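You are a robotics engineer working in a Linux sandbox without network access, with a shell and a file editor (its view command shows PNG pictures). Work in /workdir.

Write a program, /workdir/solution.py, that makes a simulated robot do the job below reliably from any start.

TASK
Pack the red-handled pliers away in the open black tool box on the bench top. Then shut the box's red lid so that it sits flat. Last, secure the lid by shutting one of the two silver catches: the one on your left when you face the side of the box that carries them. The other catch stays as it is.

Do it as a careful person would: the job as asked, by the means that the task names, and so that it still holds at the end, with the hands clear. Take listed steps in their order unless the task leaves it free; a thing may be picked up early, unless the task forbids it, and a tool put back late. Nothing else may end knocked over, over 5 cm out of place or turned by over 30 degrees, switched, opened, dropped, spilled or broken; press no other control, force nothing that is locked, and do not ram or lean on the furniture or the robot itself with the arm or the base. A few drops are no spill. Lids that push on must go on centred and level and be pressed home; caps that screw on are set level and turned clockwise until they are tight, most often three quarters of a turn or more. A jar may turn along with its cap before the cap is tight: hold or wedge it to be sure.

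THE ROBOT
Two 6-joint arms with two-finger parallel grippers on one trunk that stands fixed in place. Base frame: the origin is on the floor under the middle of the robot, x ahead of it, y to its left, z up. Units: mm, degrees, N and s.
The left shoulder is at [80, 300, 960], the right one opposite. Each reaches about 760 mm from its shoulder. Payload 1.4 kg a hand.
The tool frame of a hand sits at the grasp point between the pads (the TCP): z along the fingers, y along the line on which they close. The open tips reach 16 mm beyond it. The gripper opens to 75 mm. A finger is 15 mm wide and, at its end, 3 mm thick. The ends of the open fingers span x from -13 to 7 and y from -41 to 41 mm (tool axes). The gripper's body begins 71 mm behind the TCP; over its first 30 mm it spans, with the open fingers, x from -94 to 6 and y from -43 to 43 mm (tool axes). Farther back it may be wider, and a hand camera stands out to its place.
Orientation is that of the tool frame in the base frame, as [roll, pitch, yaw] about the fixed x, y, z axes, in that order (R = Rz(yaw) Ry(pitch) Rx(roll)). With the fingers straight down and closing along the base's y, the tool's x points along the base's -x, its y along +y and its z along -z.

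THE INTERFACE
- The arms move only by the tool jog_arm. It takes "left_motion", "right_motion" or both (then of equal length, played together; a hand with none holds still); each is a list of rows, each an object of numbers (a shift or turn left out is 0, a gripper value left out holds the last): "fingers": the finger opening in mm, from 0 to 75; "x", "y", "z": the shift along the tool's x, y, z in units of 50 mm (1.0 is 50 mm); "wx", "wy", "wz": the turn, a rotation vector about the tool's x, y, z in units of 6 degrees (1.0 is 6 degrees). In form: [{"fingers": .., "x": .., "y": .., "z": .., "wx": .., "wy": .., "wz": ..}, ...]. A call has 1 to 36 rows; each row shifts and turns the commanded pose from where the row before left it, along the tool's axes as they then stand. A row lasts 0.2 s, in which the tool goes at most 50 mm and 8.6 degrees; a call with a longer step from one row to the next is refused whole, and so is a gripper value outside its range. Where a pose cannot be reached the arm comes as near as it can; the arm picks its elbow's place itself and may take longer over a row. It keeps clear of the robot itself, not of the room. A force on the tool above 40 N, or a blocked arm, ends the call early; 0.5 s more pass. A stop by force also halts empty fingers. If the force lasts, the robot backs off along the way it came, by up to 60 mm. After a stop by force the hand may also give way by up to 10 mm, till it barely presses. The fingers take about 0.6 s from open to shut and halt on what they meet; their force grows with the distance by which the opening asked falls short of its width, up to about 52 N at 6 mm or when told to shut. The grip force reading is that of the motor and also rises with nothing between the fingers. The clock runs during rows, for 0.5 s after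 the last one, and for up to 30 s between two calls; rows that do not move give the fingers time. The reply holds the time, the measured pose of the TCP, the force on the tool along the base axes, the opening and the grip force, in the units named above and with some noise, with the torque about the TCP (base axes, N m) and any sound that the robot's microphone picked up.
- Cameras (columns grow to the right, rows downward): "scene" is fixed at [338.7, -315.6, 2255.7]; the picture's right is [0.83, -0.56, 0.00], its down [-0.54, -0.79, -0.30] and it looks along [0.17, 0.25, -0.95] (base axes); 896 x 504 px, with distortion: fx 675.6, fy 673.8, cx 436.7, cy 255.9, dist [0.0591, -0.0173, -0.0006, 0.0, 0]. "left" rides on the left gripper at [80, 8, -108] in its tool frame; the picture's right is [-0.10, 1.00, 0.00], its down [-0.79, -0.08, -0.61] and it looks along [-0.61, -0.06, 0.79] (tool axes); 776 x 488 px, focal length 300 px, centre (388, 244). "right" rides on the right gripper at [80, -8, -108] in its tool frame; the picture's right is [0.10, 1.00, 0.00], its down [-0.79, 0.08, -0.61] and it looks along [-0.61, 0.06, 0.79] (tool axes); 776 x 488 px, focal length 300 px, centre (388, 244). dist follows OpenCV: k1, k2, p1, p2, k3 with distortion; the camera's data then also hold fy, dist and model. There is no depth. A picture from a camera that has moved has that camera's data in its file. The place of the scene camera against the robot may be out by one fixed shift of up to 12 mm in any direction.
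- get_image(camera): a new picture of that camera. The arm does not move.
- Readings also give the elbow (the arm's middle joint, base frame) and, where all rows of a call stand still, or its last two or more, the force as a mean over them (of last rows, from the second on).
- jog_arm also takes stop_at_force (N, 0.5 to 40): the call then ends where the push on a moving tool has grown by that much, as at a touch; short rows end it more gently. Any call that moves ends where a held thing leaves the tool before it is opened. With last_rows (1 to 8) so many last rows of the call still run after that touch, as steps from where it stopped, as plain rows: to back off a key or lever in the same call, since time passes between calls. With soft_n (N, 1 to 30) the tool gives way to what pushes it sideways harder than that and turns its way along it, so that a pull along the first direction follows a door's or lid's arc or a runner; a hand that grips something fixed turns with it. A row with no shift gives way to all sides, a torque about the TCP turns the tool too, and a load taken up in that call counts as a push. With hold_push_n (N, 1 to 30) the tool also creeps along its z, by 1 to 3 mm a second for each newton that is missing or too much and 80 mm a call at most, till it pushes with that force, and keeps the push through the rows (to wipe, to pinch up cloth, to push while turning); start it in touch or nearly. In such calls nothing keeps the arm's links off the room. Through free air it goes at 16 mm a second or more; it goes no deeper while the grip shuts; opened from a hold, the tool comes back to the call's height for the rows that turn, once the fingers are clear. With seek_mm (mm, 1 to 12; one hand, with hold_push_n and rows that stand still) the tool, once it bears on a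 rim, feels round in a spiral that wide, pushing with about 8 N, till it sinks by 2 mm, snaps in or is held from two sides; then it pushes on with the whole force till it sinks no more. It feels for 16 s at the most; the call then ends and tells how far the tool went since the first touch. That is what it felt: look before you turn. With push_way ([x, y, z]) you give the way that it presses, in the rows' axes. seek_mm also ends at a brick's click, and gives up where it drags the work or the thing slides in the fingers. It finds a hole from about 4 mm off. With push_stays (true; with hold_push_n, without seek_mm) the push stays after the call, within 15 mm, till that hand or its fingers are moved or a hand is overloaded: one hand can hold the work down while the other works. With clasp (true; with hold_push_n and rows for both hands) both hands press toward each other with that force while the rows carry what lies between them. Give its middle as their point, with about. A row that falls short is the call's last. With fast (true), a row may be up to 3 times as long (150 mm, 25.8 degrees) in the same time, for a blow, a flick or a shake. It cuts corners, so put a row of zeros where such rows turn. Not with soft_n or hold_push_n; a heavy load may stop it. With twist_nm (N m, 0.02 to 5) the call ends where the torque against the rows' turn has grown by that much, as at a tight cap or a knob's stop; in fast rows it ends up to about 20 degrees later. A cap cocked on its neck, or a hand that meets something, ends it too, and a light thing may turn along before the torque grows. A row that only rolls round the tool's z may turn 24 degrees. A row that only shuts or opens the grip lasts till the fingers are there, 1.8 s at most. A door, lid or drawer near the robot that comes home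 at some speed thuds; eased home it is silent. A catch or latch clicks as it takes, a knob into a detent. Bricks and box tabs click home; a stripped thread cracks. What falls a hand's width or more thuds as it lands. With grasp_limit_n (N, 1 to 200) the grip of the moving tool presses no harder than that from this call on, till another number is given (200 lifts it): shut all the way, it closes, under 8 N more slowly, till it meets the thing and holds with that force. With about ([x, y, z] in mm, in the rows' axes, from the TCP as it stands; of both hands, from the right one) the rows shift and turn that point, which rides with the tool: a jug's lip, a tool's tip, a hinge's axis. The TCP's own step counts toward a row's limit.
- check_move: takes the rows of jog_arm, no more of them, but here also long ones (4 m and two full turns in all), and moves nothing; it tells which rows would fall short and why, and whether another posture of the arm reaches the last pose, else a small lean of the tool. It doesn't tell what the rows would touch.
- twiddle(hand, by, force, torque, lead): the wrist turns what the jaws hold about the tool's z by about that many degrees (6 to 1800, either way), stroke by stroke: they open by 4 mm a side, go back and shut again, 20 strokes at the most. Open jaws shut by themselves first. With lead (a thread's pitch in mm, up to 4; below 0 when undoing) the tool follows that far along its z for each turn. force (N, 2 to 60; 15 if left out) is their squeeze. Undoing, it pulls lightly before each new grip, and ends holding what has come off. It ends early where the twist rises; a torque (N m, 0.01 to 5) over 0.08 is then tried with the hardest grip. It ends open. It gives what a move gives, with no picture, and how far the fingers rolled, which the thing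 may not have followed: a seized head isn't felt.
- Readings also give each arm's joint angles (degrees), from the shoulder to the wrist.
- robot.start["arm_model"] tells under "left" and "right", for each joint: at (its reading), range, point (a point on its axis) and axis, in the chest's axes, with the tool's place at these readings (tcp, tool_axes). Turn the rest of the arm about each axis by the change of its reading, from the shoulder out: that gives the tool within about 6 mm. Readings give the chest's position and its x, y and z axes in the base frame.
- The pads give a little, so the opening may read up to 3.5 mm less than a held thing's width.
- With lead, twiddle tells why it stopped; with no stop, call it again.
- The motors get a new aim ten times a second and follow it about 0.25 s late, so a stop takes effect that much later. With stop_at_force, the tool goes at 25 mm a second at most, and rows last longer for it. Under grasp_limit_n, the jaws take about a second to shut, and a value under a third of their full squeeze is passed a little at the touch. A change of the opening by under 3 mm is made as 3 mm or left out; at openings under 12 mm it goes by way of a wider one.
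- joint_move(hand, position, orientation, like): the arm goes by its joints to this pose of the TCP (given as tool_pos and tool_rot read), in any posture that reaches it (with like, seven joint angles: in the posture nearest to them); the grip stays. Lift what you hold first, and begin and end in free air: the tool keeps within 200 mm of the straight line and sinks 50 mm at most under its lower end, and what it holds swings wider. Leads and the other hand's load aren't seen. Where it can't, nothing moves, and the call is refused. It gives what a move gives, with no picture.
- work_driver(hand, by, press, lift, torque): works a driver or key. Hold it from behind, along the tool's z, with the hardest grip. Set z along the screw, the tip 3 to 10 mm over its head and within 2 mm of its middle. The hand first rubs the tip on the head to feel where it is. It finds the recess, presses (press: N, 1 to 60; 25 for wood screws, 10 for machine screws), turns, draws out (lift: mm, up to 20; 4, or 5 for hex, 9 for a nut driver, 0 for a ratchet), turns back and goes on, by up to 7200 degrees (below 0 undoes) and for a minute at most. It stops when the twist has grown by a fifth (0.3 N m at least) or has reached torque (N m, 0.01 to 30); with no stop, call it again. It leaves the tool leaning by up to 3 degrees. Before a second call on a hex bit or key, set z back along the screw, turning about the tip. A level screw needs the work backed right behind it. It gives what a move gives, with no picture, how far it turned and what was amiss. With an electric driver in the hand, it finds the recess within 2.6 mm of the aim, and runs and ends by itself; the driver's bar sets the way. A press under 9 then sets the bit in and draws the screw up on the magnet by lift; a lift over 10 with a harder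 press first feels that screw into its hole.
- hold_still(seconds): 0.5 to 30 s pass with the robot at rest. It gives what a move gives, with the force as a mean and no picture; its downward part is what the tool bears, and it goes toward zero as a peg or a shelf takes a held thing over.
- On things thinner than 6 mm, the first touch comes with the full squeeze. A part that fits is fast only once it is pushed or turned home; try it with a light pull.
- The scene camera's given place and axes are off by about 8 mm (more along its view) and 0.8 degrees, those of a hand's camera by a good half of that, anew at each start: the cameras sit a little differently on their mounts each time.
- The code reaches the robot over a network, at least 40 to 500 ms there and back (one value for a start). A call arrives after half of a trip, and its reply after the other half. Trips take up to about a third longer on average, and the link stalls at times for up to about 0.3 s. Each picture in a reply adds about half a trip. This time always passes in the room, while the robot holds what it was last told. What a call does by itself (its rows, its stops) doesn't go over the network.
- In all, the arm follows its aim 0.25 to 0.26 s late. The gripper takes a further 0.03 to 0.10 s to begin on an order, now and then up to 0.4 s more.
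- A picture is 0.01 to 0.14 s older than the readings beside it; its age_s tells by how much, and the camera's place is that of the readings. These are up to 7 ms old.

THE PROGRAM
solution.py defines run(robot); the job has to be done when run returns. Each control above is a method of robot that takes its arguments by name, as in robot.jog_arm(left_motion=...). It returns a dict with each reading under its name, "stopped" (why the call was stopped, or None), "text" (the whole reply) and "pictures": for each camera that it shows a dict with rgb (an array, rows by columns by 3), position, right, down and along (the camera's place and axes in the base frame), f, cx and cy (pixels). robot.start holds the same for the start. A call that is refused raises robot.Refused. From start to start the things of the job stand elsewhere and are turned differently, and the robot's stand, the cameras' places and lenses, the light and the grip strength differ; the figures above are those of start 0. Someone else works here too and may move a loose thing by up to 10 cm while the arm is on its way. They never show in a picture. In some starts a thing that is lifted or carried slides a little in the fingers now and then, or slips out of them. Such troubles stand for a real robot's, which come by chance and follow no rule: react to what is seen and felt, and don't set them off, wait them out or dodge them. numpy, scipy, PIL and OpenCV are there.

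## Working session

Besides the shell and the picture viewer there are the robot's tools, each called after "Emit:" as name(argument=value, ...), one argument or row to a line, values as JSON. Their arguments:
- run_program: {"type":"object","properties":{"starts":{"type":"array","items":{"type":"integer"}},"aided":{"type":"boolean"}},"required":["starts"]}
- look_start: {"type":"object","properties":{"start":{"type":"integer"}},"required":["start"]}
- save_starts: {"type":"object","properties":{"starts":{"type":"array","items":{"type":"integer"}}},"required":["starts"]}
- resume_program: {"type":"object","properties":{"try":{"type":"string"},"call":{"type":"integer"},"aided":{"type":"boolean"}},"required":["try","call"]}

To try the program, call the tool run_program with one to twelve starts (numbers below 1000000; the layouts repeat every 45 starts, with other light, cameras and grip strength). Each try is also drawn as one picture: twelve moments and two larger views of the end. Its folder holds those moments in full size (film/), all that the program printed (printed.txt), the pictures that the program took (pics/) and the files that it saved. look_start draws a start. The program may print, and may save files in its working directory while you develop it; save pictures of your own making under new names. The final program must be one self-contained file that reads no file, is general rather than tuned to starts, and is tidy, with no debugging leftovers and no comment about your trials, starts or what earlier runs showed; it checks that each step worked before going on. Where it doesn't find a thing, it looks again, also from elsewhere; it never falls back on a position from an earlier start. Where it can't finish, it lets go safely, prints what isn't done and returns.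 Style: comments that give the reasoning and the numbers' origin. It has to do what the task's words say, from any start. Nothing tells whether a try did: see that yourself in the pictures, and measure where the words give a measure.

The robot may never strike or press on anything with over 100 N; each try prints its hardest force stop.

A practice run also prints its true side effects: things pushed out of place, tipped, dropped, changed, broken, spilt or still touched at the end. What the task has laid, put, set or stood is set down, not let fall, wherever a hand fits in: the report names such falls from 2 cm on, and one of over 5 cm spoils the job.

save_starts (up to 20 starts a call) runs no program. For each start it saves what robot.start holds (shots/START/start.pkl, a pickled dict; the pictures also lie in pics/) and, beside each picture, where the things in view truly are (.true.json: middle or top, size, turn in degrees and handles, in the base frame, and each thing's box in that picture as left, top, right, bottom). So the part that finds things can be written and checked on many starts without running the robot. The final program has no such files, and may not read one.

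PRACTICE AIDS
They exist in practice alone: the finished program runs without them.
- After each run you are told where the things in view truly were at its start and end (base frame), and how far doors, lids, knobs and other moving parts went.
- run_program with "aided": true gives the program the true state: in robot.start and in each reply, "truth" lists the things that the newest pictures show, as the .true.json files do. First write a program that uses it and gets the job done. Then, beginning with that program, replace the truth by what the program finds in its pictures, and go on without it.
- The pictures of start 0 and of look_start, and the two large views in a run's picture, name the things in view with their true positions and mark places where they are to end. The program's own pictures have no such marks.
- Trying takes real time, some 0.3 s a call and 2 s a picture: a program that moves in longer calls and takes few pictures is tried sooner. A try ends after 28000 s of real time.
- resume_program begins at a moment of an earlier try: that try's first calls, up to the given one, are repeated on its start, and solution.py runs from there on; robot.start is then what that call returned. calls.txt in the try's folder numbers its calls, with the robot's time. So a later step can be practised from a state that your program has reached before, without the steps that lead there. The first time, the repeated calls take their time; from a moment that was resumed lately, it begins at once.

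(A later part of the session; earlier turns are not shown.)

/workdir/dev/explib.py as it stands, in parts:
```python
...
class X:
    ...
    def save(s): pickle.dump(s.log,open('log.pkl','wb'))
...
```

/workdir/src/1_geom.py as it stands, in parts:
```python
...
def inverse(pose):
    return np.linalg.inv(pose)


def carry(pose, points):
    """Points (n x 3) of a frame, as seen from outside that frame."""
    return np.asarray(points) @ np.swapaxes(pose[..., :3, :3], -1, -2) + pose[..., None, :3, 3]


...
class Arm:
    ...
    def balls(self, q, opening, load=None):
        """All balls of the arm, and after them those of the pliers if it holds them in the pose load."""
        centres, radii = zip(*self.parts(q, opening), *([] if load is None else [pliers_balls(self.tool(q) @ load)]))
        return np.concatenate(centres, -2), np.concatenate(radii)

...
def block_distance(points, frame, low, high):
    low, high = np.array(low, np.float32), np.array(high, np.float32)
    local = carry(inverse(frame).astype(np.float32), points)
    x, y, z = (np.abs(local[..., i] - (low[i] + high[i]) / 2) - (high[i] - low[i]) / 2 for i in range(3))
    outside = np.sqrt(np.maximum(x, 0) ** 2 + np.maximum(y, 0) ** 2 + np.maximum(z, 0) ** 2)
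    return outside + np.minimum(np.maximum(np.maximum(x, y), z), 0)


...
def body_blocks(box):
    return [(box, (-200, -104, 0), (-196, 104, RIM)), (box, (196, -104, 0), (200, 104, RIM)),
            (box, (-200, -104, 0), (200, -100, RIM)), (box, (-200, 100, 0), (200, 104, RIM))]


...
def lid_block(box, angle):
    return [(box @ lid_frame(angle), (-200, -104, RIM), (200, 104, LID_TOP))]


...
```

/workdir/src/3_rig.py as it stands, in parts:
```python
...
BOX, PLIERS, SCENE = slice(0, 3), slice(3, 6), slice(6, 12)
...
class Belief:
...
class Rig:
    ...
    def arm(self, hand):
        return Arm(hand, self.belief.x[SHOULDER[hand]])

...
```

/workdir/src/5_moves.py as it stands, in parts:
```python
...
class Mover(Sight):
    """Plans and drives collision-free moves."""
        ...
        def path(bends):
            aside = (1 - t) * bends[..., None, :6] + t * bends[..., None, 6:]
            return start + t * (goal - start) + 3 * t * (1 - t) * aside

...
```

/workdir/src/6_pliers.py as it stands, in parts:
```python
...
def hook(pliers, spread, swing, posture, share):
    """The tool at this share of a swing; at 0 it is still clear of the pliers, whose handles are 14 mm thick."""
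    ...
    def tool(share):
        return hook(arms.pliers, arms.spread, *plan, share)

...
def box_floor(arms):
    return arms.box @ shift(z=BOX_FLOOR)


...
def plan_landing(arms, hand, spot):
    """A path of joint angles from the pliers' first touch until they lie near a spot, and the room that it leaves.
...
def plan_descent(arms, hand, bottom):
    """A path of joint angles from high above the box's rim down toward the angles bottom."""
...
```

View /workdir/runs/066_start166/film/06_129s.png

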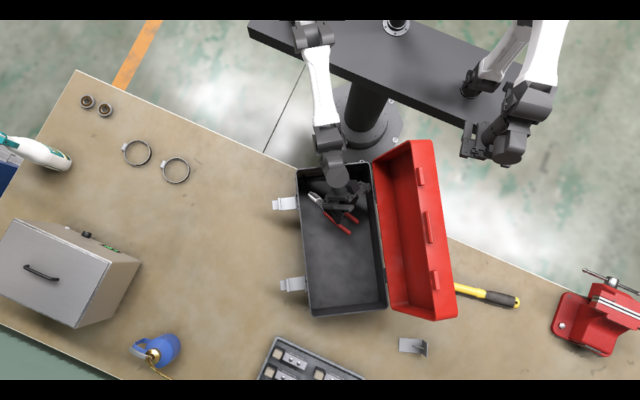

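```bash
cd /workdir && cat src/1_geom.py; cat dev/t91.py
```

```text
"""Pack the red-handled pliers in the tool box, shut its lid and shut its left catch.

1. The scene camera finds the box roughly. Each hand's camera then views it from several sides,
   which tells how far that soft arm truly is from where its motors read it.
2. The right hand picks up the pliers, after swinging them round if it cannot close across them as they lie.
   It lays them on the box's floor, or passes them to the left hand where only that one reaches.
3. The left hand takes the lid by its near end and leads it down.
4. The left hand braces the box from behind while the right fingertips raise the catch and press it home.

Each step checks its result by sight, by the grip's width or by the catch's click, and is taken up again if it failed.
"""
import contextlib
import itertools

import cv2
import numpy as np
from scipy import ndimage
from scipy.spatial.transform import Rotation


class Trouble(Exception):
    """A step cannot be finished; the text says what is wrong."""


# ---------------------------------------------------------------- geometry
# Poses are 4 x 4 matrices in mm, angles are degrees. All of these helpers take
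# stacks of values, so that a planner can judge thousands of poses at once.

def shift(x=0.0, y=0.0, z=0.0):
    xyz = np.stack(np.broadcast_arrays(x, y, z), -1)
    pose = np.tile(np.eye(4), xyz.shape[:-1] + (1, 1))
    pose[..., :3, 3] = xyz
    return pose


def turn(axis, degrees):
    angle = np.radians(degrees)
    j, k = {'x': (1, 2), 'y': (2, 0), 'z': (0, 1)}[axis]
    pose = np.tile(np.eye(4), np.shape(angle) + (1, 1))
    pose[..., j, j] = pose[..., k, k] = np.cos(angle)
    pose[..., k, j], pose[..., j, k] = np.sin(angle), -np.sin(angle)
    return pose


def displacement(d):
    """The pose for six numbers: a shift and a rotation vector."""
    d = np.asarray(d, float)
    pose = shift(d[..., 0], d[..., 1], d[..., 2])
    rotation = Rotation.from_rotvec(d[..., 3:].reshape(-1, 3), degrees=True)
    pose[..., :3, :3] = rotation.as_matrix().reshape(d.shape[:-1] + (3, 3))
    return pose


def difference(a, b):
    """The displacement that leads from pose a to pose b, in a's axes."""
    step = inverse(a) @ b
    return np.concatenate([step[..., :3, 3], Rotation.from_matrix(step[..., :3, :3]).as_rotvec(degrees=True)], -1)


def inverse(pose):
    return np.linalg.inv(pose)


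def carry(pose, points):
    """Points (n x 3) of a frame, as seen from outside that frame."""
    return np.asarray(points) @ np.swapaxes(pose[..., :3, :3], -1, -2) + pose[..., None, :3, 3]


def length(v):
    return np.linalg.norm(v, axis=-1)


def unit(v):
    return v / (length(v)[..., None] + 1e-9)


def least(*values):
    return np.min(np.broadcast_arrays(*values), axis=0)


def slopes(function, x, step=0.05):
    """Numerical derivatives of a function, one for each entry of x, in the last axis."""
    base = function(x)
    return np.stack([(function(x + e) - base) / step for e in np.eye(len(x)) * step], -1)


def maximise(score, low, high, count=250, rounds=10):
    """Search a box of parameters: sample it, then resample ever closer round the best."""
    rng = np.random.default_rng(0)
    low, high = np.array(low, float), np.array(high, float)
    x = np.vstack([(low + high) / 2, rng.uniform(low, high, (count * 5, len(low)))])
    value = np.concatenate([score(part) for part in np.array_split(x, 5)])
    for i in range(rounds):
        best = np.argsort(-value)[:16]
        spread = 0.12 * 0.7 ** i * (high - low) * rng.normal(size=(count, len(low)))
        new = np.clip(x[rng.choice(best, count)] + spread, low, high)
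        x, value = np.vstack([x[best], new]), np.concatenate([value[best], score(new)])
    return x[value.argmax()], value.max()


# ---------------------------------------------------------------- the arms
# Link lengths and joint ranges are those of robot.start["arm_model"], without
# its idle third entry. The left arm is the mirror image of the right one.

SIDE = {'left': 1, 'right': -1}
OTHER = {'left': 'right', 'right': 'left'}
JOINT_LOW = np.array([-148, -88, 2, -88, 2, -118.0])
JOINT_HIGH = np.array([173, 118, 175, 88, 178, 118.0])
UPPER_ARM, FOREARM, FOREARM_ANGLE = 264.0, np.hypot(245, 60), np.degrees(np.arctan2(60, 245))
WRIST_TO_TCP = shift(44, 0, 166.3)
STIFFNESS = np.array([80, 80, 80, 10, 10, 10.0])    # N m/rad, from the joints' give under a known push
OPEN = 75.0
DOWN = turn('y', 180)                               # fingers down, camera toward the robot
TIP, TIP_RADIUS = shift(z=11), 5.0                  # the shut fingers' end, taken as a ball
WRIST_BALLS = np.array([(-58, 0, 0, 34), (-80, 0, 0, 34), (0, 0, -74, 42), (-40, 0, -45, 28)], float)
# The forearm ends in a bracket of 76 x 60 mm, whose corners stand out by 48.
FOREARM_BALLS = np.array([(-25 - 44 * i, 0, 0, radius) for i, radius in enumerate((48, 46, 38, 36, 36, 36))], float)
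# Which of an arm's balls count, where part of the hand is meant to touch something.
BEYOND_TIPS, BEYOND_FINGERS = np.r_[6:15, 21:57], np.r_[30:57]


def joint_room(q):
    """A degree counts as 3 mm; 3 degrees are kept for the joints' unknown offsets."""
    return 3 * (np.minimum(q - JOINT_LOW, JOINT_HIGH - q).min(-1) - 3)


class Arm:
    """The motion and the bulk of one arm, whose shoulder stands so many mm off its nominal place."""

    def __init__(self, hand, off=(0, 0, 0)):
        self.side = SIDE[hand]
        self.shoulder = shift(*np.add((60, 300 * self.side, 960), off))

    def links(self, q):
        """The frames of the forearm's end, the wrist and the tool for joint angles q."""
        q, s = np.moveaxis(np.asarray(q, float), -1, 0), -self.side
        forearm = (self.shoulder @ turn('z', s * q[0]) @ shift(x=20) @ turn('y', q[1])
                   @ shift(z=UPPER_ARM) @ turn('y', q[2] - 90) @ shift(245, 0, 60))
        wrist = forearm @ turn('y', q[3] + 90) @ shift(z=74)
        return forearm, wrist, wrist @ turn('x', s * (q[4] - 90)) @ turn('z', s * q[5]) @ WRIST_TO_TCP

    def tool(self, q):
        return self.links(q)[2]

    def reach(self, tool):
        """Joint angles for a tool pose, and the room left to the arm's limits (about mm; below 0: none)."""
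        s = -self.side
        wrist = inverse(self.shoulder) @ tool @ inverse(WRIST_TO_TCP)
        heading = np.degrees(np.arctan2(wrist[..., 1, 3], wrist[..., 0, 3]))
        wrist = turn('z', -heading) @ wrist
        pitch = np.arctan2(wrist[..., 0, 2], wrist[..., 2, 2])
        rest = turn('y', -np.degrees(pitch)) @ wrist
        ahead, up = wrist[..., 0, 3] - 20 - 74 * np.sin(pitch), wrist[..., 2, 3] - 74 * np.cos(pitch)
        span = np.hypot(ahead, up)
        bend = np.arccos(np.clip((span ** 2 - UPPER_ARM ** 2 - FOREARM ** 2) / (2 * UPPER_ARM * FOREARM), -1, 1))
        q2 = np.degrees(np.arctan2(ahead, up) - np.arctan2(FOREARM * np.sin(bend), UPPER_ARM + FOREARM * np.cos(bend)))
        q3 = np.degrees(bend) + FOREARM_ANGLE
        q4 = (np.degrees(pitch) - q2 - q3 + 180) % 360 - 180
        q5 = 90 + s * np.degrees(np.arctan2(-rest[..., 1, 2], rest[..., 2, 2]))
        q6 = s * np.degrees(np.arctan2(-rest[..., 0, 1], rest[..., 0, 0]))
        q = np.stack([s * heading, q2, q3, q4, q5, q6], -1)
        # In the last 2.5 mm of stretch (11 degrees of bend) the elbow's friction alone reads as a force of 40 N.
        return q, least(4 * (UPPER_ARM + FOREARM - 2.5 - span), joint_room(q))

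    def joints(self, tool):
        return self.reach(tool)[0]

    def bearing(self, place):
        """The heading from the shoulder to a place."""
        return np.degrees(np.arctan2(place[..., 1] - self.shoulder[1, 3], place[..., 0] - self.shoulder[0, 3]))

    def give(self, q, force):
        """How far beyond q the soft joints must be aimed for the TCP to push with this force."""
        here, there = self.tool(q)[..., None, :3, 3], self.tool(q[..., None, :] + 0.05 * np.eye(6))[..., :3, 3]
        return np.degrees((there - here) @ force / (1000 * np.radians(0.05)) / STIFFNESS)

    def parts(self, q, opening):
        """The arm as convex groups of balls, (centres, radii) for each, from its data sheet and its side views."""
        sections = [(13, -6, 4, 4), (0, -10, 4, 6), (-15, -22, 3, 9),
                    (-30, -40, 1, 13), (-45, -60, -2, 18), (-60, -76, -6, 24)]
        fingers = [[(x, side * (opening + thick) / 2, z, thick / 2)
                    for z, back, front, thick in sections for x in np.linspace(back, front, 2 if z > -20 else 3)]
                   for side in (-1, 1)]
        rail = [(x, y, -80, 14) for x in (-80, -44, -8) for y in (-36, 0, 36)]
        motors = [(-44, 0, z, 32) for z in (-112, -145, -178)] + [(-82, 0, -100, 16)]
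        camera = [(86, 8 * self.side, -116, 18)] + [(x, 6 * self.side, -115, 7) for x in (10, 35, 58)]
        forearm, wrist, tool = self.links(q)
        groups = [(tool, np.array(part, float)) for part in fingers + [rail, motors, camera]]
        groups += [(wrist, WRIST_BALLS), (forearm, FOREARM_BALLS)]
        return [(carry(frame, part[:, :3]), part[:, 3]) for frame, part in groups]

    def balls(self, q, opening, load=None):
        """All balls of the arm, and after them those of the pliers if it holds them in the pose load."""
        centres, radii = zip(*self.parts(q, opening), *([] if load is None else [pliers_balls(self.tool(q) @ load)]))
        return np.concatenate(centres, -2), np.concatenate(radii)

    def blocks(self, q):
        """The arm as an obstacle to the other one."""
        forearm, wrist, tool = self.links(q)
        return [(tool, (-30, -45, -30), (8, 45, 16)), (tool, (-94, -62, -100), (8, 62, -30)),
                (tool, (-76, -32, -210), (-12, 32, -100)), (tool, (0, -26, -134), (104, 26, -98)),
                (wrist, (-114, -40, -116), (42, 40, 34)), (forearm, (-290, -40, -60), (40, 40, 40))]


# ---------------------------------------------------------------- the things
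# Sizes were measured in calibrated pictures. The box's frame has its origin on the
# bench under its middle, x along the box away from the robot and y toward the hinge.

BENCH, BENCH_EDGE = 860.0, 530.0                    # its top, and the farthest that its front edge lies
BOX_FLOOR, RIM, LID_TOP = 3.0, 123.0, 178.0
HINGE, LID_OPEN = (106.0, RIM), 105.0
# The catches are on the -y side. Facing that side one looks along +y, with -x on one's left.
LEFT_CATCH, RIGHT_CATCH, CATCH_OPEN = -112.0, 112.0, 90.0


def lid_frame(angle):
    """Carries points of the shut lid to where they are at this opening angle."""
    return shift(0, *HINGE) @ turn('x', -angle) @ inverse(shift(0, *HINGE))


def catch_frame(x, angle):
    """Origin on the pivot; the plate runs 70 mm along z, with its outer face at y = -15."""
    return shift(x, -108, 91) @ turn('x', angle)


# The pliers' frame has x toward the head, y across the handles, and its origin at their middle.
PLIERS_HEIGHT = 8.0                                 # of that origin, when they lie flat
PIVOT, PLIERS_CENTRE = 46.0, 10.0                   # the x of the rivet, and of their centre of mass
PLIERS_WEIGHT = np.array([0, 0, 2.0])               # N, going by the arm's sag
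PLIERS_BALLS = np.array([(x, side * y, 0, 7) for side in (-1, 1) for x, y in
                         ((-80, 20), (-58, 21), (-36, 20), (-14, 19), (8, 15), (34, 6), (56, 5), (79, 1))], float)


def spread_out(points, spread):
    """Where points of the shut pliers are when the handles stand open by this angle."""
    x, y = points[:, 0] - PIVOT, points[:, 1]
    angle = np.radians(np.asarray(spread)[..., None] / 2) * np.sign(x * y)
    cos, sin = np.cos(angle), np.sin(angle)
    return np.stack(np.broadcast_arrays(PIVOT + x * cos - y * sin, x * sin + y * cos, points[:, 2]), -1)


def pliers_balls(pose, spread=0.0):
    return carry(pose, spread_out(PLIERS_BALLS[:, :3], spread)), PLIERS_BALLS[:, 3]


def pliers_width(x, spread=0.0):
    shut = np.interp(x, [-86, -40, -10, 12, 32, 70, 86], [53, 54, 50, 44, 24, 24, 13])
    return shut + np.abs(x - PIVOT) * np.radians(spread)


# ---------------------------------------------------------------- clearance
# An obstacle is a block: (frame, low corner, high corner).

def block_distance(points, frame, low, high):
    low, high = np.array(low, np.float32), np.array(high, np.float32)
    local = carry(inverse(frame).astype(np.float32), points)
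    x, y, z = (np.abs(local[..., i] - (low[i] + high[i]) / 2) - (high[i] - low[i]) / 2 for i in range(3))
    outside = np.sqrt(np.maximum(x, 0) ** 2 + np.maximum(y, 0) ** 2 + np.maximum(z, 0) ** 2)
    return outside + np.minimum(np.maximum(np.maximum(x, y), z), 0)


def clearance(balls, blocks, which=slice(None)):
    centres, radii = balls[0][..., which, :].astype(np.float32), balls[1][which]
    return least(*[(block_distance(centres, *block) - radii).min(-1) for block in blocks])


def gap(balls, others):
    a, b = balls[0].astype(np.float32), others[0].astype(np.float32)
    square = (a * a).sum(-1)[..., None] + (b * b).sum(-1)[..., None, :] - 2 * a @ np.swapaxes(b, -1, -2)
    return (np.sqrt(np.maximum(square, 0)) - (balls[1][:, None] + others[1]).astype(np.float32)).min((-1, -2))


def bench_block(layer=0):
    return [(np.eye(4), (470, -1200, 700), (1300, 1200, BENCH + layer))]


def room_blocks(box):
    """The robot's trunk and mast, and room kept free for what else stands on the bench."""
    base = np.eye(4)
    return [(base, (-150, -450, 0), (150, 450, 890)), (base, (-150, -60, 0), (40, 60, 2000)),
            (base, (870, -1200, BENCH), (1300, 1200, 1120)), (base, (380, 590, BENCH), (900, 1200, 1010)),
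            (base, (470, -1200, BENCH), (900, -680, 1120)), (box, (-260, 104, 0), (400, 600, 62))]


def body_blocks(box):
    return [(box, (-200, -104, 0), (-196, 104, RIM)), (box, (196, -104, 0), (200, 104, RIM)),
            (box, (-200, -104, 0), (200, -100, RIM)), (box, (-200, 100, 0), (200, 104, RIM))]


def solid_box(box):
    return [(box, (-200, -104, 0), (200, 104, RIM))]


def lid_block(box, angle):
    return [(box @ lid_frame(angle), (-200, -104, RIM), (200, 104, LID_TOP))]


def lid_fittings(box, angle):
    """The carry bar, and the keepers and lip on the lid's free edge."""
    frame = box @ lid_frame(angle)
    return [(frame, (-76, -8, LID_TOP), (76, 8, 220)), (frame, (-132, -120, RIM), (132, -104, RIM + 16))]


def catch_block(box, x, angle=CATCH_OPEN):
    return [(box @ catch_frame(x, angle), (-18, -15, 0), (18, 1, 70))]
exec(open('/workdir/dev/base.py').read())
import re,pickle
for run,st,calls in (('063_start76',66,range(78,86)),):
    d,x,c,_=pickle.load(open(f'/workdir/runs/{run}/state_{st}.pkl','rb'))
    m=Mover.__new__(Mover);m.__dict__.update(d);m.belief=Belief(x,c)
    landing,room=plan_landing(m,'left',box_floor(m));desc=plan_descent(m,'left',landing[0]);path=np.vstack([desc,landing]);L=m.arm('left')
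    print('room',room,'box',x[BOX],path[-1].round(1))
    for line in open(f'/workdir/runs/{run}/dbg.txt'):
        g=re.match(r'\s+#(\d+) t=\S+ l to \[(.*?)\] err \[(.*?)\] dq \[(.*?)\]',line)
        if not g or int(g[1]) not in calls: continue
        p,dq=np.array(g[2].split(),float),np.array(g[4].split(),float);k=length(L.tool(path)[:,:3,3]-p).argmin()
        if length(L.tool(path[k])[:3,3]-p)>3: continue
        q=path[k]+dq;F,W,T=L.links(q);b=m.balls('left',q)
        print(g[1],'clear lid %.1f body %.1f'%(clearance(b,lid_block(m.box,105)),clearance(b,body_blocks(m.box))),'forearm in box',(inverse(m.box)@F)[:3,3].round())
        t=np.linspace(0,1,60)[:,None]
        for name,fr,a,e in (('lid rim end',m.box@lid_frame(105),(-200,-104,RIM),(-200,104,RIM)),('lid top end',m.box@lid_frame(105),(-200,-104,LID_TOP),(-200,104,LID_TOP)),('body end',m.box,(-200,-104,RIM),(-200,104,RIM)),('body back',m.box,(-200,104,RIM),(0,104,RIM))):
            P=carry(inverse(F)@fr,np.array(a)+t*(np.array(e)-a));ax=np.c_[np.clip(P[:,0],-250,40),0*P[:,1:]];i=length(P-ax).argmin();print('    ',name,P[i].round(),round(length(P-ax)[i]))
```

```bash
cd /workdir && python3 - <<'E'
from PIL import Image
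import glob
ims=[]
for r,f in (('066_start166','v050_snap_scene.jpg'),('066_start31','v063_snap_scene.jpg'),('066_start121','v060_snap_scene.jpg'),('066_start76','v056_snap_scene.jpg')):
    im=Image.open(f'runs/{r}/{f}');print(im.size);ims.append(im)
W=Image.new('RGB',(ims[0].width*2,ims[0].height*2))
for i,im in enumerate(ims):W.paste(im,((i%2)*im.width,(i//2)*im.height))
W.save('pics/hook.png')
E
ls runs/066_start166/pics | tail -n +16 | head -40
```

```text
(896, 504)
(896, 504)
(896, 504)
(896, 504)
015_left.png
021_right.json
021_right.png
023_right.json
023_right.png
026_right.json
026_right.png
029_scene.json
029_scene.png
032_right.json
032_right.png
036_right.json
036_right.png
043_scene.json
043_scene.png
046_right.json
046_right.png
047_right.json
047_right.png
048_scene.json
048_scene.png
065_scene.json
065_scene.png
117_scene.json
117_scene.png
120_right.json
120_right.png
122_scene.json
122_scene.png
124_right.json
124_right.png
127_right.json
127_right.png
129_right.json
129_right.png
132_right.json
132_right.png
134_right.json
134_right.png
136_scene.json
```

View /workdir/pics/hook.png

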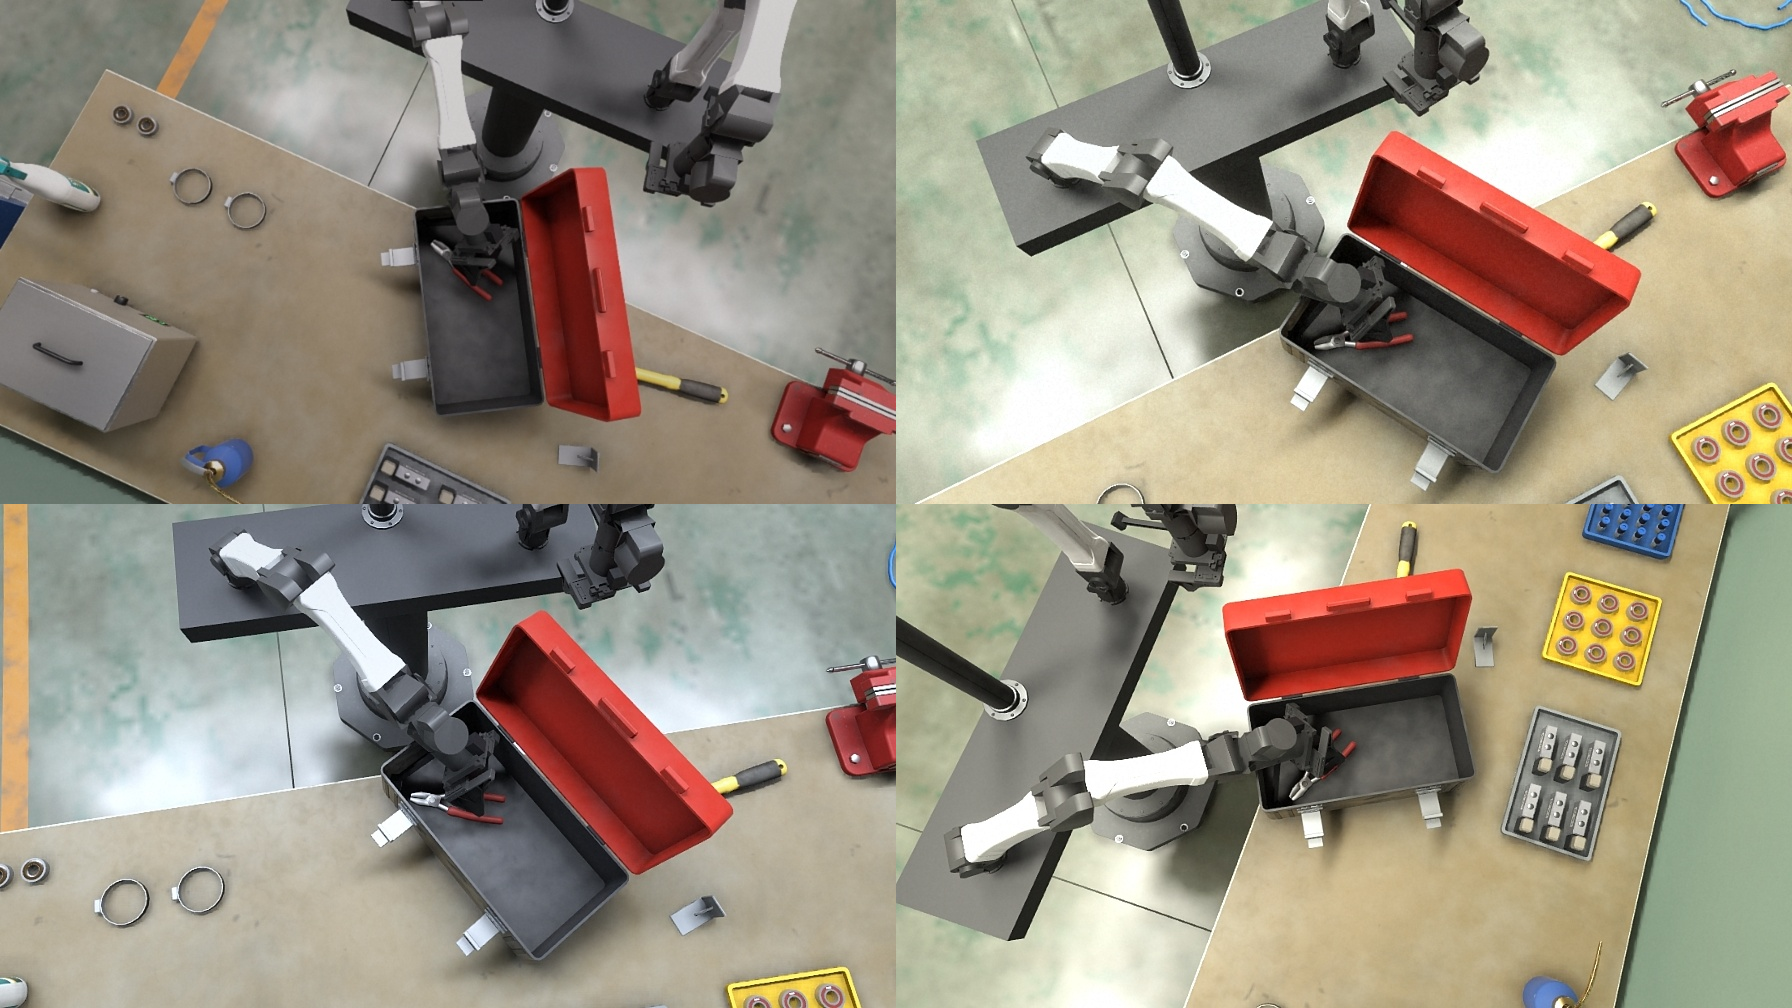

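```bash
cd /workdir && cat src/3_rig.py; cat dev/t93.py; cat dev/t40.py; cat dev/base.py
```

```text
# ---------------------------------------------------------------- what the robot knows
# The fingertips lie up to 30 mm from where the motors read them, and the cameras are not quite where
# they are said to be. One Kalman filter therefore estimates, from every picture, the places of the
# things together with the errors of the arms (joint offsets, a shifted shoulder) and of the cameras.

BOX, PLIERS, SCENE = slice(0, 3), slice(3, 6), slice(6, 12)
OFFSETS = {'left': slice(12, 18), 'right': slice(27, 33)}
SHOULDER = {'left': slice(18, 21), 'right': slice(33, 36)}
MOUNT = {'left': slice(21, 27), 'right': slice(36, 42)}
OFFSET_SPREAD = np.array([0.6, 0.5, 0.4, 2.2, 2.0, 2.2])    # adds up to the stated 2 to 6 degrees at the hand
SHOULDER_SPREAD = np.array([9, 4, 2])                       # measured with the hand cameras
MOUNT_SPREAD = np.array([4.5, 4.5, 7, 0.45, 0.45, 0.45])    # a good half of the scene camera's stated errors
SCENE_SPREAD = np.array([10, 10, 14, 0.7, 0.7, 0.7])
FRICTION = np.array([0.15, 0.42, 0.38, 0.42, 0.3, 0.27])    # a little under the degrees by which each joint trails


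def lying(place, height):
    """The pose of a thing that lies at place = (x, y, yaw)."""
    place = np.asarray(place, float)
    return shift(place[..., 0], place[..., 1], height) @ turn('z', place[..., 2])


def box_pose(x):
    return lying(x[BOX], BENCH)


def tool_pose(hand, read_angles, x):
    return Arm(hand, x[SHOULDER[hand]]).tool(read_angles + x[OFFSETS[hand]])


class Belief:
    def __init__(self, x, covariance):
        self.x, self.covariance = x, covariance

    def reset(self, part, value, spread):
        """A belief in which this part is known only so roughly, as after a thing was moved."""
        x, covariance = self.x.copy(), self.covariance.copy()
        x[part] = value
        covariance[part, :] = covariance[:, part] = 0
        covariance[part, part] = np.diag(np.square(spread))
        return Belief(x, covariance)

    def loosen(self, part, spread):
        """A belief in which this part may have drifted by so much."""
        covariance = self.covariance.copy()
        covariance[part, part] += np.diag(np.square(spread))
        return Belief(self.x, covariance)

    def observe(self, view, outline, relative, slack, width, screens=(), bend=lambda d, points: points):
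        """Match an outline whose pose in the camera's frame is relative(x), give or take slack (mm, degrees).

        A seventh parameter is left to bend it. Returns the match and the belief that follows from it."""
        expected = relative(self.x)
        slope = slopes(lambda x: difference(expected, relative(x)), self.x)
        root = np.linalg.cholesky(slope @ self.covariance @ slope.T + np.diag(np.repeat(slack, 3) ** 2))
        match = Match(view, outline, lambda d: expected @ displacement(d[..., :6] @ root.T), bend, 7, width, screens)
        gain = self.covariance @ slope.T @ np.linalg.inv(root).T
        learnt = np.eye(6) - np.linalg.inv(np.eye(7) + match.information)[:6, :6]
        return match, Belief(self.x + gain @ match.d[:6], self.covariance - gain @ learnt @ gain.T)


class Rig:
    """The robot, moved and read in true coordinates as far as the belief knows them."""

    def __init__(self, robot):
        self.robot, self.reading, self.clicked = robot, robot.start, False
        arm = np.r_[OFFSET_SPREAD, SHOULDER_SPREAD, MOUNT_SPREAD]
        self.belief = Belief(np.zeros(42), np.diag(np.r_[np.ones(6), SCENE_SPREAD, arm, arm] ** 2))
        self.mount = {hand: inverse(self.read_pose(hand)) @ given_pose(robot.start['pictures'][hand]) for hand in SIDE}
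        self.command = {hand: self.read_angles(hand) for hand in SIDE}
        self.lag = {hand: np.zeros(6) for hand in SIDE}
        self.bias = {hand: np.zeros(6) for hand in SIDE}
        self.astray = {hand: False for hand in SIDE}
        self.load = {hand: None for hand in SIDE}   # the pliers' pose in the tool's frame, while it holds them

    def read_pose(self, hand):
        pose = shift(*self.reading[hand + '_tool_pos'])
        pose[:3, :3] = Rotation.from_euler('xyz', self.reading[hand + '_tool_rot'], degrees=True).as_matrix()
        return pose

    def read_angles(self, hand):
        """From the tool's pose, which is read more finely than the joints are."""
        return Arm(hand).joints(self.read_pose(hand))

    def arm(self, hand):
        return Arm(hand, self.belief.x[SHOULDER[hand]])

    def angles(self, hand):
        return self.read_angles(hand) + self.belief.x[OFFSETS[hand]]

    def tool(self, hand):
        return self.arm(hand).tool(self.angles(hand))

    def camera(self, hand, x):
        """The hand camera's pose in the tool's frame, for the filter's state x."""
        return self.mount[hand] @ displacement(x[MOUNT[hand]])

    def distance(self, hand, tool):
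        return length((self.tool(hand) - tool)[:3, 3])

    def opening(self, hand):
        return self.reading[hand + '_width']

    def holds(self, hand):
        return self.load[hand] is not None

    def picture(self, camera, hands=SIDE):
        """A new view with these hands' arms masked, and the camera's pose as a function of the filter's state."""
        view = View(self.robot.get_image(camera=camera)['pictures'][camera])
        if camera == 'scene':
            def pose(x):
                return view.given @ displacement(x[SCENE])
        else:
            q = Arm(camera).joints(view.given @ inverse(self.mount[camera]))

            def pose(x):
                return tool_pose(camera, q, x) @ self.camera(camera, x)
        view.pose, view.pose_for = pose(self.belief.x), pose
        for hand in hands:
            parts = self.arm(hand).parts(self.angles(hand), self.opening(hand))
            for centres, radii in parts[:4] if hand == camera else parts:
                view.hide_balls(centres, radii, 6)
        if camera in SIDE:      # the fingers' square roots, which loom large so near the lens
            width = self.opening(camera) / 2 + 27
            view.hide(carry(self.tool(camera), corners((-40, -width, -72), (6, width, -62))), 6)
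        return view

    def learn_mount(self, hand, views):
        """The fingers stand still in their camera's pictures, and stay dark where all else is bright at times."""
        view = View(self.robot.start['pictures'][hand])
        view.maps = np.min([view.maps] + [v.maps for v in views], 0)
        match, belief = self.belief.observe(view, fingers_outline(self.opening(hand)),
                                            lambda x: inverse(self.camera(hand, x)), (0.4, 0.1), 2)
        if match.share > 0.8:
            self.belief = belief
        return match.share > 0.8

    def jog(self, motions, **options):
        """Play rows, given for each hand that moves; False if the robot stopped short."""
        return self.note(self.robot.jog_arm(**{hand + '_motion': rows for hand, rows in motions.items()}, **options))

    def note(self, reading):
        self.reading = reading
        self.clicked = self.clicked or 'click' in reading['text'].partition('heard:')[2]
        short = [hand for hand in SIDE if hand + ' hand out of reach' in reading['text']]
        for hand in SIDE:
            if self.opening(hand) < 9:      # the pliers are nowhere thinner than 13 mm, so they have slipped out
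                self.load[hand] = None
            if reading['stopped'] or hand in short:
                self.lose_aim(hand)         # a stop leaves both aims where the tools have got to
        return not reading['stopped'] and not short

    def lose_aim(self, hand):
        self.command[hand], self.lag[hand], self.bias[hand] = self.read_angles(hand), np.zeros(6), np.zeros(6)
        self.astray[hand] = True

    def fix_aim(self, hand):
        """Rows are steps from the aim, which a stop leaves unknown by the joints' sag. A joint move sets it anew."""
        self.lose_aim(hand)
        command = self.command[hand] + Arm(hand).give(self.angles(hand), PLIERS_WEIGHT * self.holds(hand))
        pose = Arm(hand).tool(command)
        turned = Rotation.from_matrix(pose[:3, :3]).as_euler('xyz', degrees=True)
        with contextlib.suppress(self.robot.Refused):       # as at the very end of the arm's reach
            if self.note(self.robot.joint_move(hand=hand, position=pose[:3, 3].tolist(), orientation=turned.tolist(),
                                               like=list(self.reading[hand + '_joint angles']))):
                self.command[hand], self.astray[hand] = command, False

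    def grip(self, hand, opening, force=200):
        # A row that does nothing but open the fingers under load turns the aim; one with the slightest shift does not.
        rows = [{'fingers': float(opening), 'z': 0.001}] + [{}] * 5 if opening else [{'fingers': 0.0}, {}, {}]
        self.jog({hand: rows}, grasp_limit_n=force)
        return self.opening(hand)

    def aim(self, hand, commands, pace=30):
        """Lead the motors through these joint angles at so many mm a row; False if the robot stopped short."""
        commands = np.vstack([self.command[hand], np.clip(commands, JOINT_LOW, JOINT_HIGH)])
        fine = resample(commands, np.linspace(0, 1, 20 * len(commands)))
        poses = Arm(hand).tool(fine)
        steps = difference(poses[:-1], poses[1:])
        cost = np.maximum(length(steps[:, :3]) / pace, length(steps[:, 3:]) / min(7, pace / 3))     # in rows
        cost = np.r_[0, np.cumsum(cost + 1e-9)]
        count = int(cost[-1]) + 2
        marks = np.r_[0, np.linspace(0.4 / count, 1 - 0.4 / count, count), 1] * cost[-1]    # short first and last rows
        rows = rows_through(hand, resample(fine, np.interp(marks, cost, np.linspace(0, 1, len(fine))))) + [{}]
        drift = np.sqrt(cost[-1] * pace / 500)      # the errors change a little with the posture
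        self.belief = self.belief.loosen(OFFSETS[hand], 0.1 * drift * OFFSET_SPREAD).loosen(SHOULDER[hand], [drift] * 3)
        for first in range(0, len(rows), 36):
            if not self.jog({hand: rows[first:first + 36]}):
                return False
        self.command[hand] = commands[-1]
        return True

    def squeeze(self, forces):
        """Hands that already touch something push harder by these forces, and ease off again.

        It is all one call, so that the pushes rise and fall together and none outlasts it."""
        shares = np.r_[np.linspace(0, 1, 7), 1, np.linspace(1, 0, 7)][:, None]
        bends = {hand: Arm(hand).give(self.angles(hand), force) for hand, force in forces.items()}
        return self.jog({hand: rows_through(hand, self.command[hand] + shares * bend) for hand, bend in bends.items()})

    def follow(self, hand, path, pace=30, push=(0, 0, 0)):
        """Go through these true joint angles, leading each joint by its friction; push is a force (N) at each."""
        commands, last = [], self.angles(hand)
        for q, force in zip(path, np.broadcast_to(push + PLIERS_WEIGHT * self.holds(hand), (len(path), 3))):
            self.lag[hand] = np.clip(self.lag[hand] + 3 * (q - last), -FRICTION, FRICTION)
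            lead = self.bias[hand] + self.lag[hand] + Arm(hand).give(q, force)
            commands.append(q - self.belief.x[OFFSETS[hand]] + lead)
            last = q
        return self.aim(hand, commands, pace)

    def settle(self, hand, tool, tolerance=2.0):
        """In free air, work off what the soft joints are short of the place they were last sent to."""
        for _ in range(4):
            miss = tool[:3, 3] - self.tool(hand)[:3, 3]
            if not tolerance < length(miss) < 20:       # more than that is no sag, but a stop
                break
            # The elbow sticks and then jumps by a degree, so the other joints do most of it.
            slope = slopes(lambda q: Arm(hand).tool(q)[:3, 3], self.angles(hand))
            shares = slope.T * np.array([1, 1, 0.4, 3, 3, 0])[:, None]
            step = 0.9 * shares @ np.linalg.solve(slope @ shares + np.eye(3), miss)
            lag = np.clip(self.lag[hand] + 3 * step, -FRICTION, FRICTION)
            command = self.command[hand] + step + lag - self.lag[hand]
            self.bias[hand], self.lag[hand] = self.bias[hand] + step, lag
            self.aim(hand, [command], 8)

    def line(self, hand, tool, pace=10, push=(0, 0, 0)):
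        """Straight to a pose."""
        here = self.tool(hand)
        poses = here @ displacement(np.linspace(0, 1, 9)[1:, None] * difference(here, tool))
        return self.follow(hand, self.arm(hand).joints(poses), pace, push)

    def place(self, hand, tool, tolerance=2.0):
        """Straight to a pose in free air, and exactly."""
        for _ in range(2):
            self.line(hand, tool)
            self.settle(hand, tool, tolerance)
            if self.distance(hand, tool) < 20:
                return
            self.fix_aim(hand)
        raise Trouble('the %s hand does not get to its place' % hand)


def resample(points, shares):
    return np.stack([np.interp(shares, np.linspace(0, 1, len(points)), column) for column in points.T], -1)


def rows_through(hand, commands):
    poses = Arm(hand).tool(commands)
    steps = difference(poses[:-1], poses[1:]) / (50, 50, 50, 6, 6, 6)
    return [dict(zip(('x', 'y', 'z', 'wx', 'wy', 'wz'), step.tolist())) for step in steps]
import sys;args=sys.argv[1:];sys.argv=sys.argv[:1]
__name__='x';exec(open('/workdir/dev/t40.py').read())
FOREARM_BALLS=np.array([(-x,0,0,r) for x,r in ((25,48),(70,46),(125,38),(185,38),(245,38))],float)
NAMES=['finger']*30+['rail']*9+['motor']*4+['camera']*4+['wrist']*4+['forearm']*5+['pliers']*16
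_mx=maximise;WIDE=False;last=None
def maximise(score,low,high,*a):
    global last
    if len(low)==5 and WIDE: low,high,a=(-140,-70,-70,15,-100),(60,70,70,75,100),(600,14)
    last=_mx(score,low,high,*a);return last
def show(m,hand,load):
    q,room=plan_lay(m,hand,load,box_floor(m));arm=m.arm(hand);T=arm.tool(q);c,r=arm.balls(q,grasp_opening(inverse(load)[0,3],0)-8,load)
    out=['room %.0f'%room,str(last[0].round().astype(int)),'reach %.0f'%arm.reach(T)[1],'sink %.0f'%((T@load@shift(PLIERS_CENTRE))[2,3]-BENCH-BOX_FLOOR-PLIERS_HEIGHT)]
    for name,b in list(zip(('near','far','front','back'),body_blocks(m.box)))+[('lid',lid_block(m.box,105)[0])]:
        d=block_distance(c.astype(np.float32),*b)-r
        if d.min()<room+8: out.append('%s-%s %.0f'%(NAMES[d.argmin()],name,d.min()))
    return ' '.join(out)
for n in args:
    m=mk(int(n)) if ',' not in n else mk(0,box=eval(n));print(n,m.belief.x[BOX].astype(int))
    for hand,x,h,t in [('left',JAWS+6,0,40),('left',JAWS+6,180,40),('left',HANDLES,0,40),('left',HANDLES,180,40),('right',HANDLES+6,0,38),('right',HANDLES+6,180,38),('right',JAWS,180,38)]:
        for WIDE in (False,True): print('  ',hand,x,h,t,'W' if WIDE else ' ',show(m,hand,inverse(grasp(x,h,t,hand=hand))),flush=True)
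# offline policy test: nudges -> grasp -> lay
exec(open('/workdir/dev/base.py').read())
def mk(n,box=None,pl=None):
    m=Mover(Fake(n));th=things(n)
    m.belief.x[BOX]=truebox(th) if box is None else box;m.belief.x[PLIERS]=truepliers(th) if pl is None else pl;m.box_known=True
    for h in SIDE:
        T=resting(h);m.reading[h+'_tool_pos']=T[:3,3];m.reading[h+'_tool_rot']=Rotation.from_matrix(T[:3,:3]).as_euler('xyz',degrees=True)
    for t in th:
        if 'clamp' in t['name'] and 'centre' in t: m.clutter|=length(CELLS[...,:2]-t['centre'][:2])<44
    return m
def policy(m):
    out=[];rooms=rate_lays(m);cost=rooms.max()-rooms;out.append(f'best {rooms.max():.0f}')
    for it in range(8):
        room,merit=rate_grasps(m,m.pliers,m.spread,cost)
        sw=plan_swing(m,cost,merit.max()) if room.max()<ENOUGH_ROOM else None
        if not sw: break
        a=swung(m.pliers,sw[0],1);m.belief.x[PLIERS]=(*a[:2,3],np.degrees(np.arctan2(a[1,0],a[0,0])))
        out.append(f'[{room.max():.0f}] sw{sw[0].astype(int).tolist()}{sw[1].astype(int).tolist()}')
    g=GRASPS[merit.argmax()];out.append(f'grasp{g.astype(int).tolist()} r={room[merit.argmax()]:.0f}')
    m.load['right']=inverse(grasp(*g[:3]));t=time.time();r=plan_lay(m,'right',m.load['right'],box_floor(m))[1];t1=time.time()
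    out.append(f'R={r:.0f}')
    if r<ENOUGH_ROOM:
        l,giver,face,taking=plan_handover(m,m.load['right']);out.append(f'L={l:.0f} f{face} at{giver[:3,3].astype(int).tolist()} ({t1-t:.1f},{time.time()-t1:.1f}s)')
    return ' '.join(out)
if __name__=='__main__':
  for n in map(int,sys.argv[1:]):
    m=mk(n);print(n,m.belief.x[BOX].astype(int),m.belief.x[PLIERS].astype(int),policy(m),flush=True)
import glob,os,pickle,json,time,sys
for _f in sorted(glob.glob('/workdir/src/*.py')): exec(compile(open(_f).read(),_f,'exec'))
np.set_printoptions(precision=1,suppress=True,linewidth=200)
def truebox(things):
    lid=[x for x in things if x['name']=='tool box lid'][0]
    ax=-np.array(lid['axis']); yaw=np.degrees(np.arctan2(ax[1],ax[0]))
    cs=[x for x in things if x['name']=='tool box left catch']
    if cs:
        d=np.array(lid['pivot'])-cs[0]['pivot'];y2=np.degrees(np.arctan2(d[1],d[0])-np.arctan2(214,112));yaw=(yaw+y2)/2
    p=np.array(lid['pivot'])-carry(turn('z',yaw),[(0,106,123)])[0];return np.r_[p[:2],yaw]
def truepliers(things):
    T=[x for x in things if x['name']=='pliers']
    return np.r_[T[0]['centre'][:2],T[0]['yaw']] if T else None
def things(s): return json.load(open(f'/workdir/shots/{s}/pics/000_scene.true.json'))['things']
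def wrap(d): d=np.array(d,float);d[2]=(d[2]+180)%360-180;return d
class Fake:
    def __init__(s,n):
        s.start=pickle.load(open(f'/workdir/shots/{n}/start.pkl','rb'));s.start['truth']=things(n);s.start.setdefault('stopped',None);s.start.setdefault('text','');s.n=0
    def __getattr__(s,k):
        def f(**kw):
            s.n+=1;return s.start
        return f
def overlay(view,match,sc=1):
    im=cv2.resize((255*(view.rgb[...,::-1]/255.)**.75).astype(np.uint8),None,fx=sc,fy=sc,interpolation=cv2.INTER_CUBIC)
    hid=cv2.resize(view.hidden,None,fx=sc,fy=sc,interpolation=cv2.INTER_NEAREST)>0;im[hid]=im[hid]*.7+(60,0,0)
    P,o,k=match.visible()
    if len(P):
        P=match.bend(match.d,P);u=view.pixels(carry(match.place(match.d),P));n=unit(view.pixels(carry(match.place(match.d),P+o))-u);off,st=match.edges(u,n,k,2)
        for a,b,c in zip(u,off,st): cv2.circle(im,tuple((((a+.5)*sc-.5)*16).astype(int).tolist()),20,(0,255,0) if abs(b)<1.6 and c>.15 else (255,0,255) if c>.15 else (0,255,255),-1,cv2.LINE_AA,4)
    return im
def load_pic(path):
    p=json.load(open(path[:-4]+'.json'));p['rgb']=cv2.imread(path)[...,::-1].copy();return p
class Replay:
    def __init__(s): s.pic=None
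    def get_image(s,camera): return dict(pictures={camera:s.pic})
def load_state(run):
    f=sorted(glob.glob(f'/workdir/runs/{run}/state_*.pkl'))[0];d,x,c,extra=pickle.load(open(f,'rb'))
    m=Mover.__new__(Mover);m.spread=0.;m.pliers_known=False;m.clutter=np.zeros(CELLS.shape[:2],bool);m.__dict__.update(d);m.belief=Belief(x,c);m.robot=Replay();return m
def load_view(m,path,opening=None):
    cam=path[:-4].split('_')[-1];m.robot.pic=p=load_pic(path)
    if cam in SIDE:
        T=given_pose(p)@inverse(m.mount[cam]);m.reading[cam+'_tool_pos']=T[:3,3];m.reading[cam+'_tool_rot']=Rotation.from_matrix(T[:3,:3]).as_euler('xyz',degrees=True)
        if opening is not None: m.reading[cam+'_width']=opening
    return m.picture(cam)
```

```bash
cd /workdir && cat > dev/t97.py <<'E'
exec(open('/workdir/dev/base.py').read())
import re,pickle
NAMES=['finger']*30+['rail']*9+['motor']*4+['camera']*4+['wrist']*4+['forearm']*6+['pliers']*16
for run,st in (('066_start166',33),('066_start121',42),('066_start76',39)):
    d,x,c,_=pickle.load(open(f'/workdir/runs/{run}/state_{st}.pkl','rb'))
    m=Mover.__new__(Mover);m.__dict__.update(d);m.belief=Belief(x,c)
    h='right';landing,room=plan_landing(m,h,box_floor(m));desc=plan_descent(m,h,landing[0]);path=np.vstack([desc,landing]);A=m.arm(h)
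    print(run,'room',room,'box',x[BOX],path[-1].round(1),'top',path[0].round(1))
    for k in (0,4,6,8,9,10,11):
        cc,r=A.balls(path[k],72,m.load[h]);out=[]
        for name,b in list(zip(('near','far','front','back'),body_blocks(m.box)))+[('lid',lid_block(m.box,105)[0])]:
            dd=block_distance(cc.astype(np.float32),*b)-r
            for part in dict.fromkeys(NAMES):
                v=dd[np.array(NAMES)==part].min()
                if v<18: out.append('%s-%s %.0f'%(part,name,v))
        T=inverse(m.box)@A.tool(path[k])
        print(k,'tcp',T[:3,3].round(),'cam',carry(T,[(86,-8,-116)])[0].round(),' '.join(out))
    print(T.round(2))
E
python3 dev/t97.py; grep -n "row 2[03]" runs/066_start166/calls.txt | head; sed -n '55,66p' runs/066_start166/calls.txt | cut -c1-300
```

```text
066_start166 room -0.5688747165158929 box [697.7 108.5  32.4] [ 31.6  72.8  25.5  25.4  71.2 -45.2] top [ 33.8  46.5  48.6   2.5  71.1 -44.2]
0 tcp [-82.  48. 258.] cam [-175.  -54.  214.] 
4 tcp [-67.  39. 178.] cam [-167.  -62.  151.] 
6 tcp [-64.  33. 137.] cam [-166.  -67.  120.] camera-near 12 camera-front 15 finger-lid 14
8 tcp [-64.  28.  97.] cam [-169.  -72.   88.] camera-near 9 camera-front 10 finger-back 12 finger-lid 9
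9 tcp [-66.  26.  77.] cam [-171.  -74.   72.] camera-near 7 camera-front 8 finger-back 4 finger-lid 7
10 tcp [-68.  23.  56.] cam [-173.  -76.   57.] motor-near 11 camera-near 5 camera-front 6 finger-back 1 rail-back 14 finger-lid 8
11 tcp [-70.  21.  44.] cam [-175.  -78.   47.] motor-near 3 camera-near 3 camera-front 4 finger-back 2 rail-back 12 finger-lid 15
[[ -0.2  -0.6   0.8 -70. ]
 [ -0.7   0.7   0.3  21.4]
 [ -0.7  -0.5  -0.5  43.7]
 [  0.    0.    0.    1. ]]
066_start121 room -3.8170200338335465 box [707.8 124.8  32.8] [ 32.7  74.1  23.6  24.7  73.9 -44.7] top [ 35.1  46.   52.3  -3.7  77.6 -45.7]
0 tcp [-83.  35. 258.] cam [-182.  -60.  212.] 
4 tcp [-65.  29. 178.] cam [-171.  -67.  150.] 
6 tcp [-62.  25. 138.] cam [-169.  -70.  119.] camera-near 9 camera-front 12 finger-lid 16
8 tcp [-63.  21.  97.] cam [-171.  -74.   88.] camera-near 7 camera-front 8 finger-back 13 finger-lid 11
9 tcp [-65.  20.  77.] cam [-173.  -76.   72.] camera-near 5 camera-front 6 finger-back 4 finger-lid 8
10 tcp [-68.  18.  56.] cam [-176.  -78.   56.] motor-near 7 camera-near 2 camera-front 4 finger-back 2 rail-back 14 finger-lid 11
11 tcp [-70.  17.  44.] cam [-178.  -79.   46.] motor-near -0 camera-near -0 camera-front 3 finger-back 4 rail-back 13
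[[ -0.2  -0.5   0.8 -70. ]
 [ -0.7   0.7   0.3  16.7]
 [ -0.7  -0.5  -0.5  43.7]
 [  0.    0.    0.    1. ]]
066_start76 room -0.4880416926801221 box [707.1 122.7  33.3] [ 33.4  73.4  25.6  22.4  77.  -43.7] top [ 36.5  52.1  41.2   0.9  82.8 -40.4]
0 tcp [-62.  38. 258.] cam [-169.  -44.  205.] 
4 tcp [-52.  30. 177.] cam [-164.  -56.  145.] finger-lid 16
6 tcp [-51.  25. 136.] cam [-165.  -62.  115.] camera-near 13 finger-lid 12
8 tcp [-54.  21.  96.] cam [-168.  -68.   85.] camera-near 10 camera-front 14 finger-back 10 finger-lid 7
9 tcp [-56.  18.  76.] cam [-170.  -70.   70.] camera-near 8 camera-front 12 finger-back 1 finger-lid 5 rail-lid 18
10 tcp [-59.  16.  56.] cam [-173.  -73.   56.] motor-near 10 camera-near 5 camera-front 9 finger-back 0 rail-back 11 finger-lid 10 rail-lid 16
11 tcp [-62.  15.  43.] cam [-175.  -75.   46.] motor-near 3 camera-near 3 camera-front 7 finger-back 2 rail-back 10 rail-lid 17
[[ -0.2  -0.5   0.8 -61.7]
 [ -0.7   0.7   0.2  14.7]
 [ -0.7  -0.5  -0.5  43.5]
 [  0.    0.    0.    1. ]]
55 137.8 s joint_move
56 139.4 s jog_arm
57 140.8 s jog_arm
58 143.4 s jog_arm
59 144.3 s joint_move
60 149.7 s jog_arm
61 150.6 s joint_move
62 153.2 s jog_arm
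63 154.0 s joint_move
64 156.6 s jog_arm
65 164.8 s joint_move
66 168.7 s jog_arm
```

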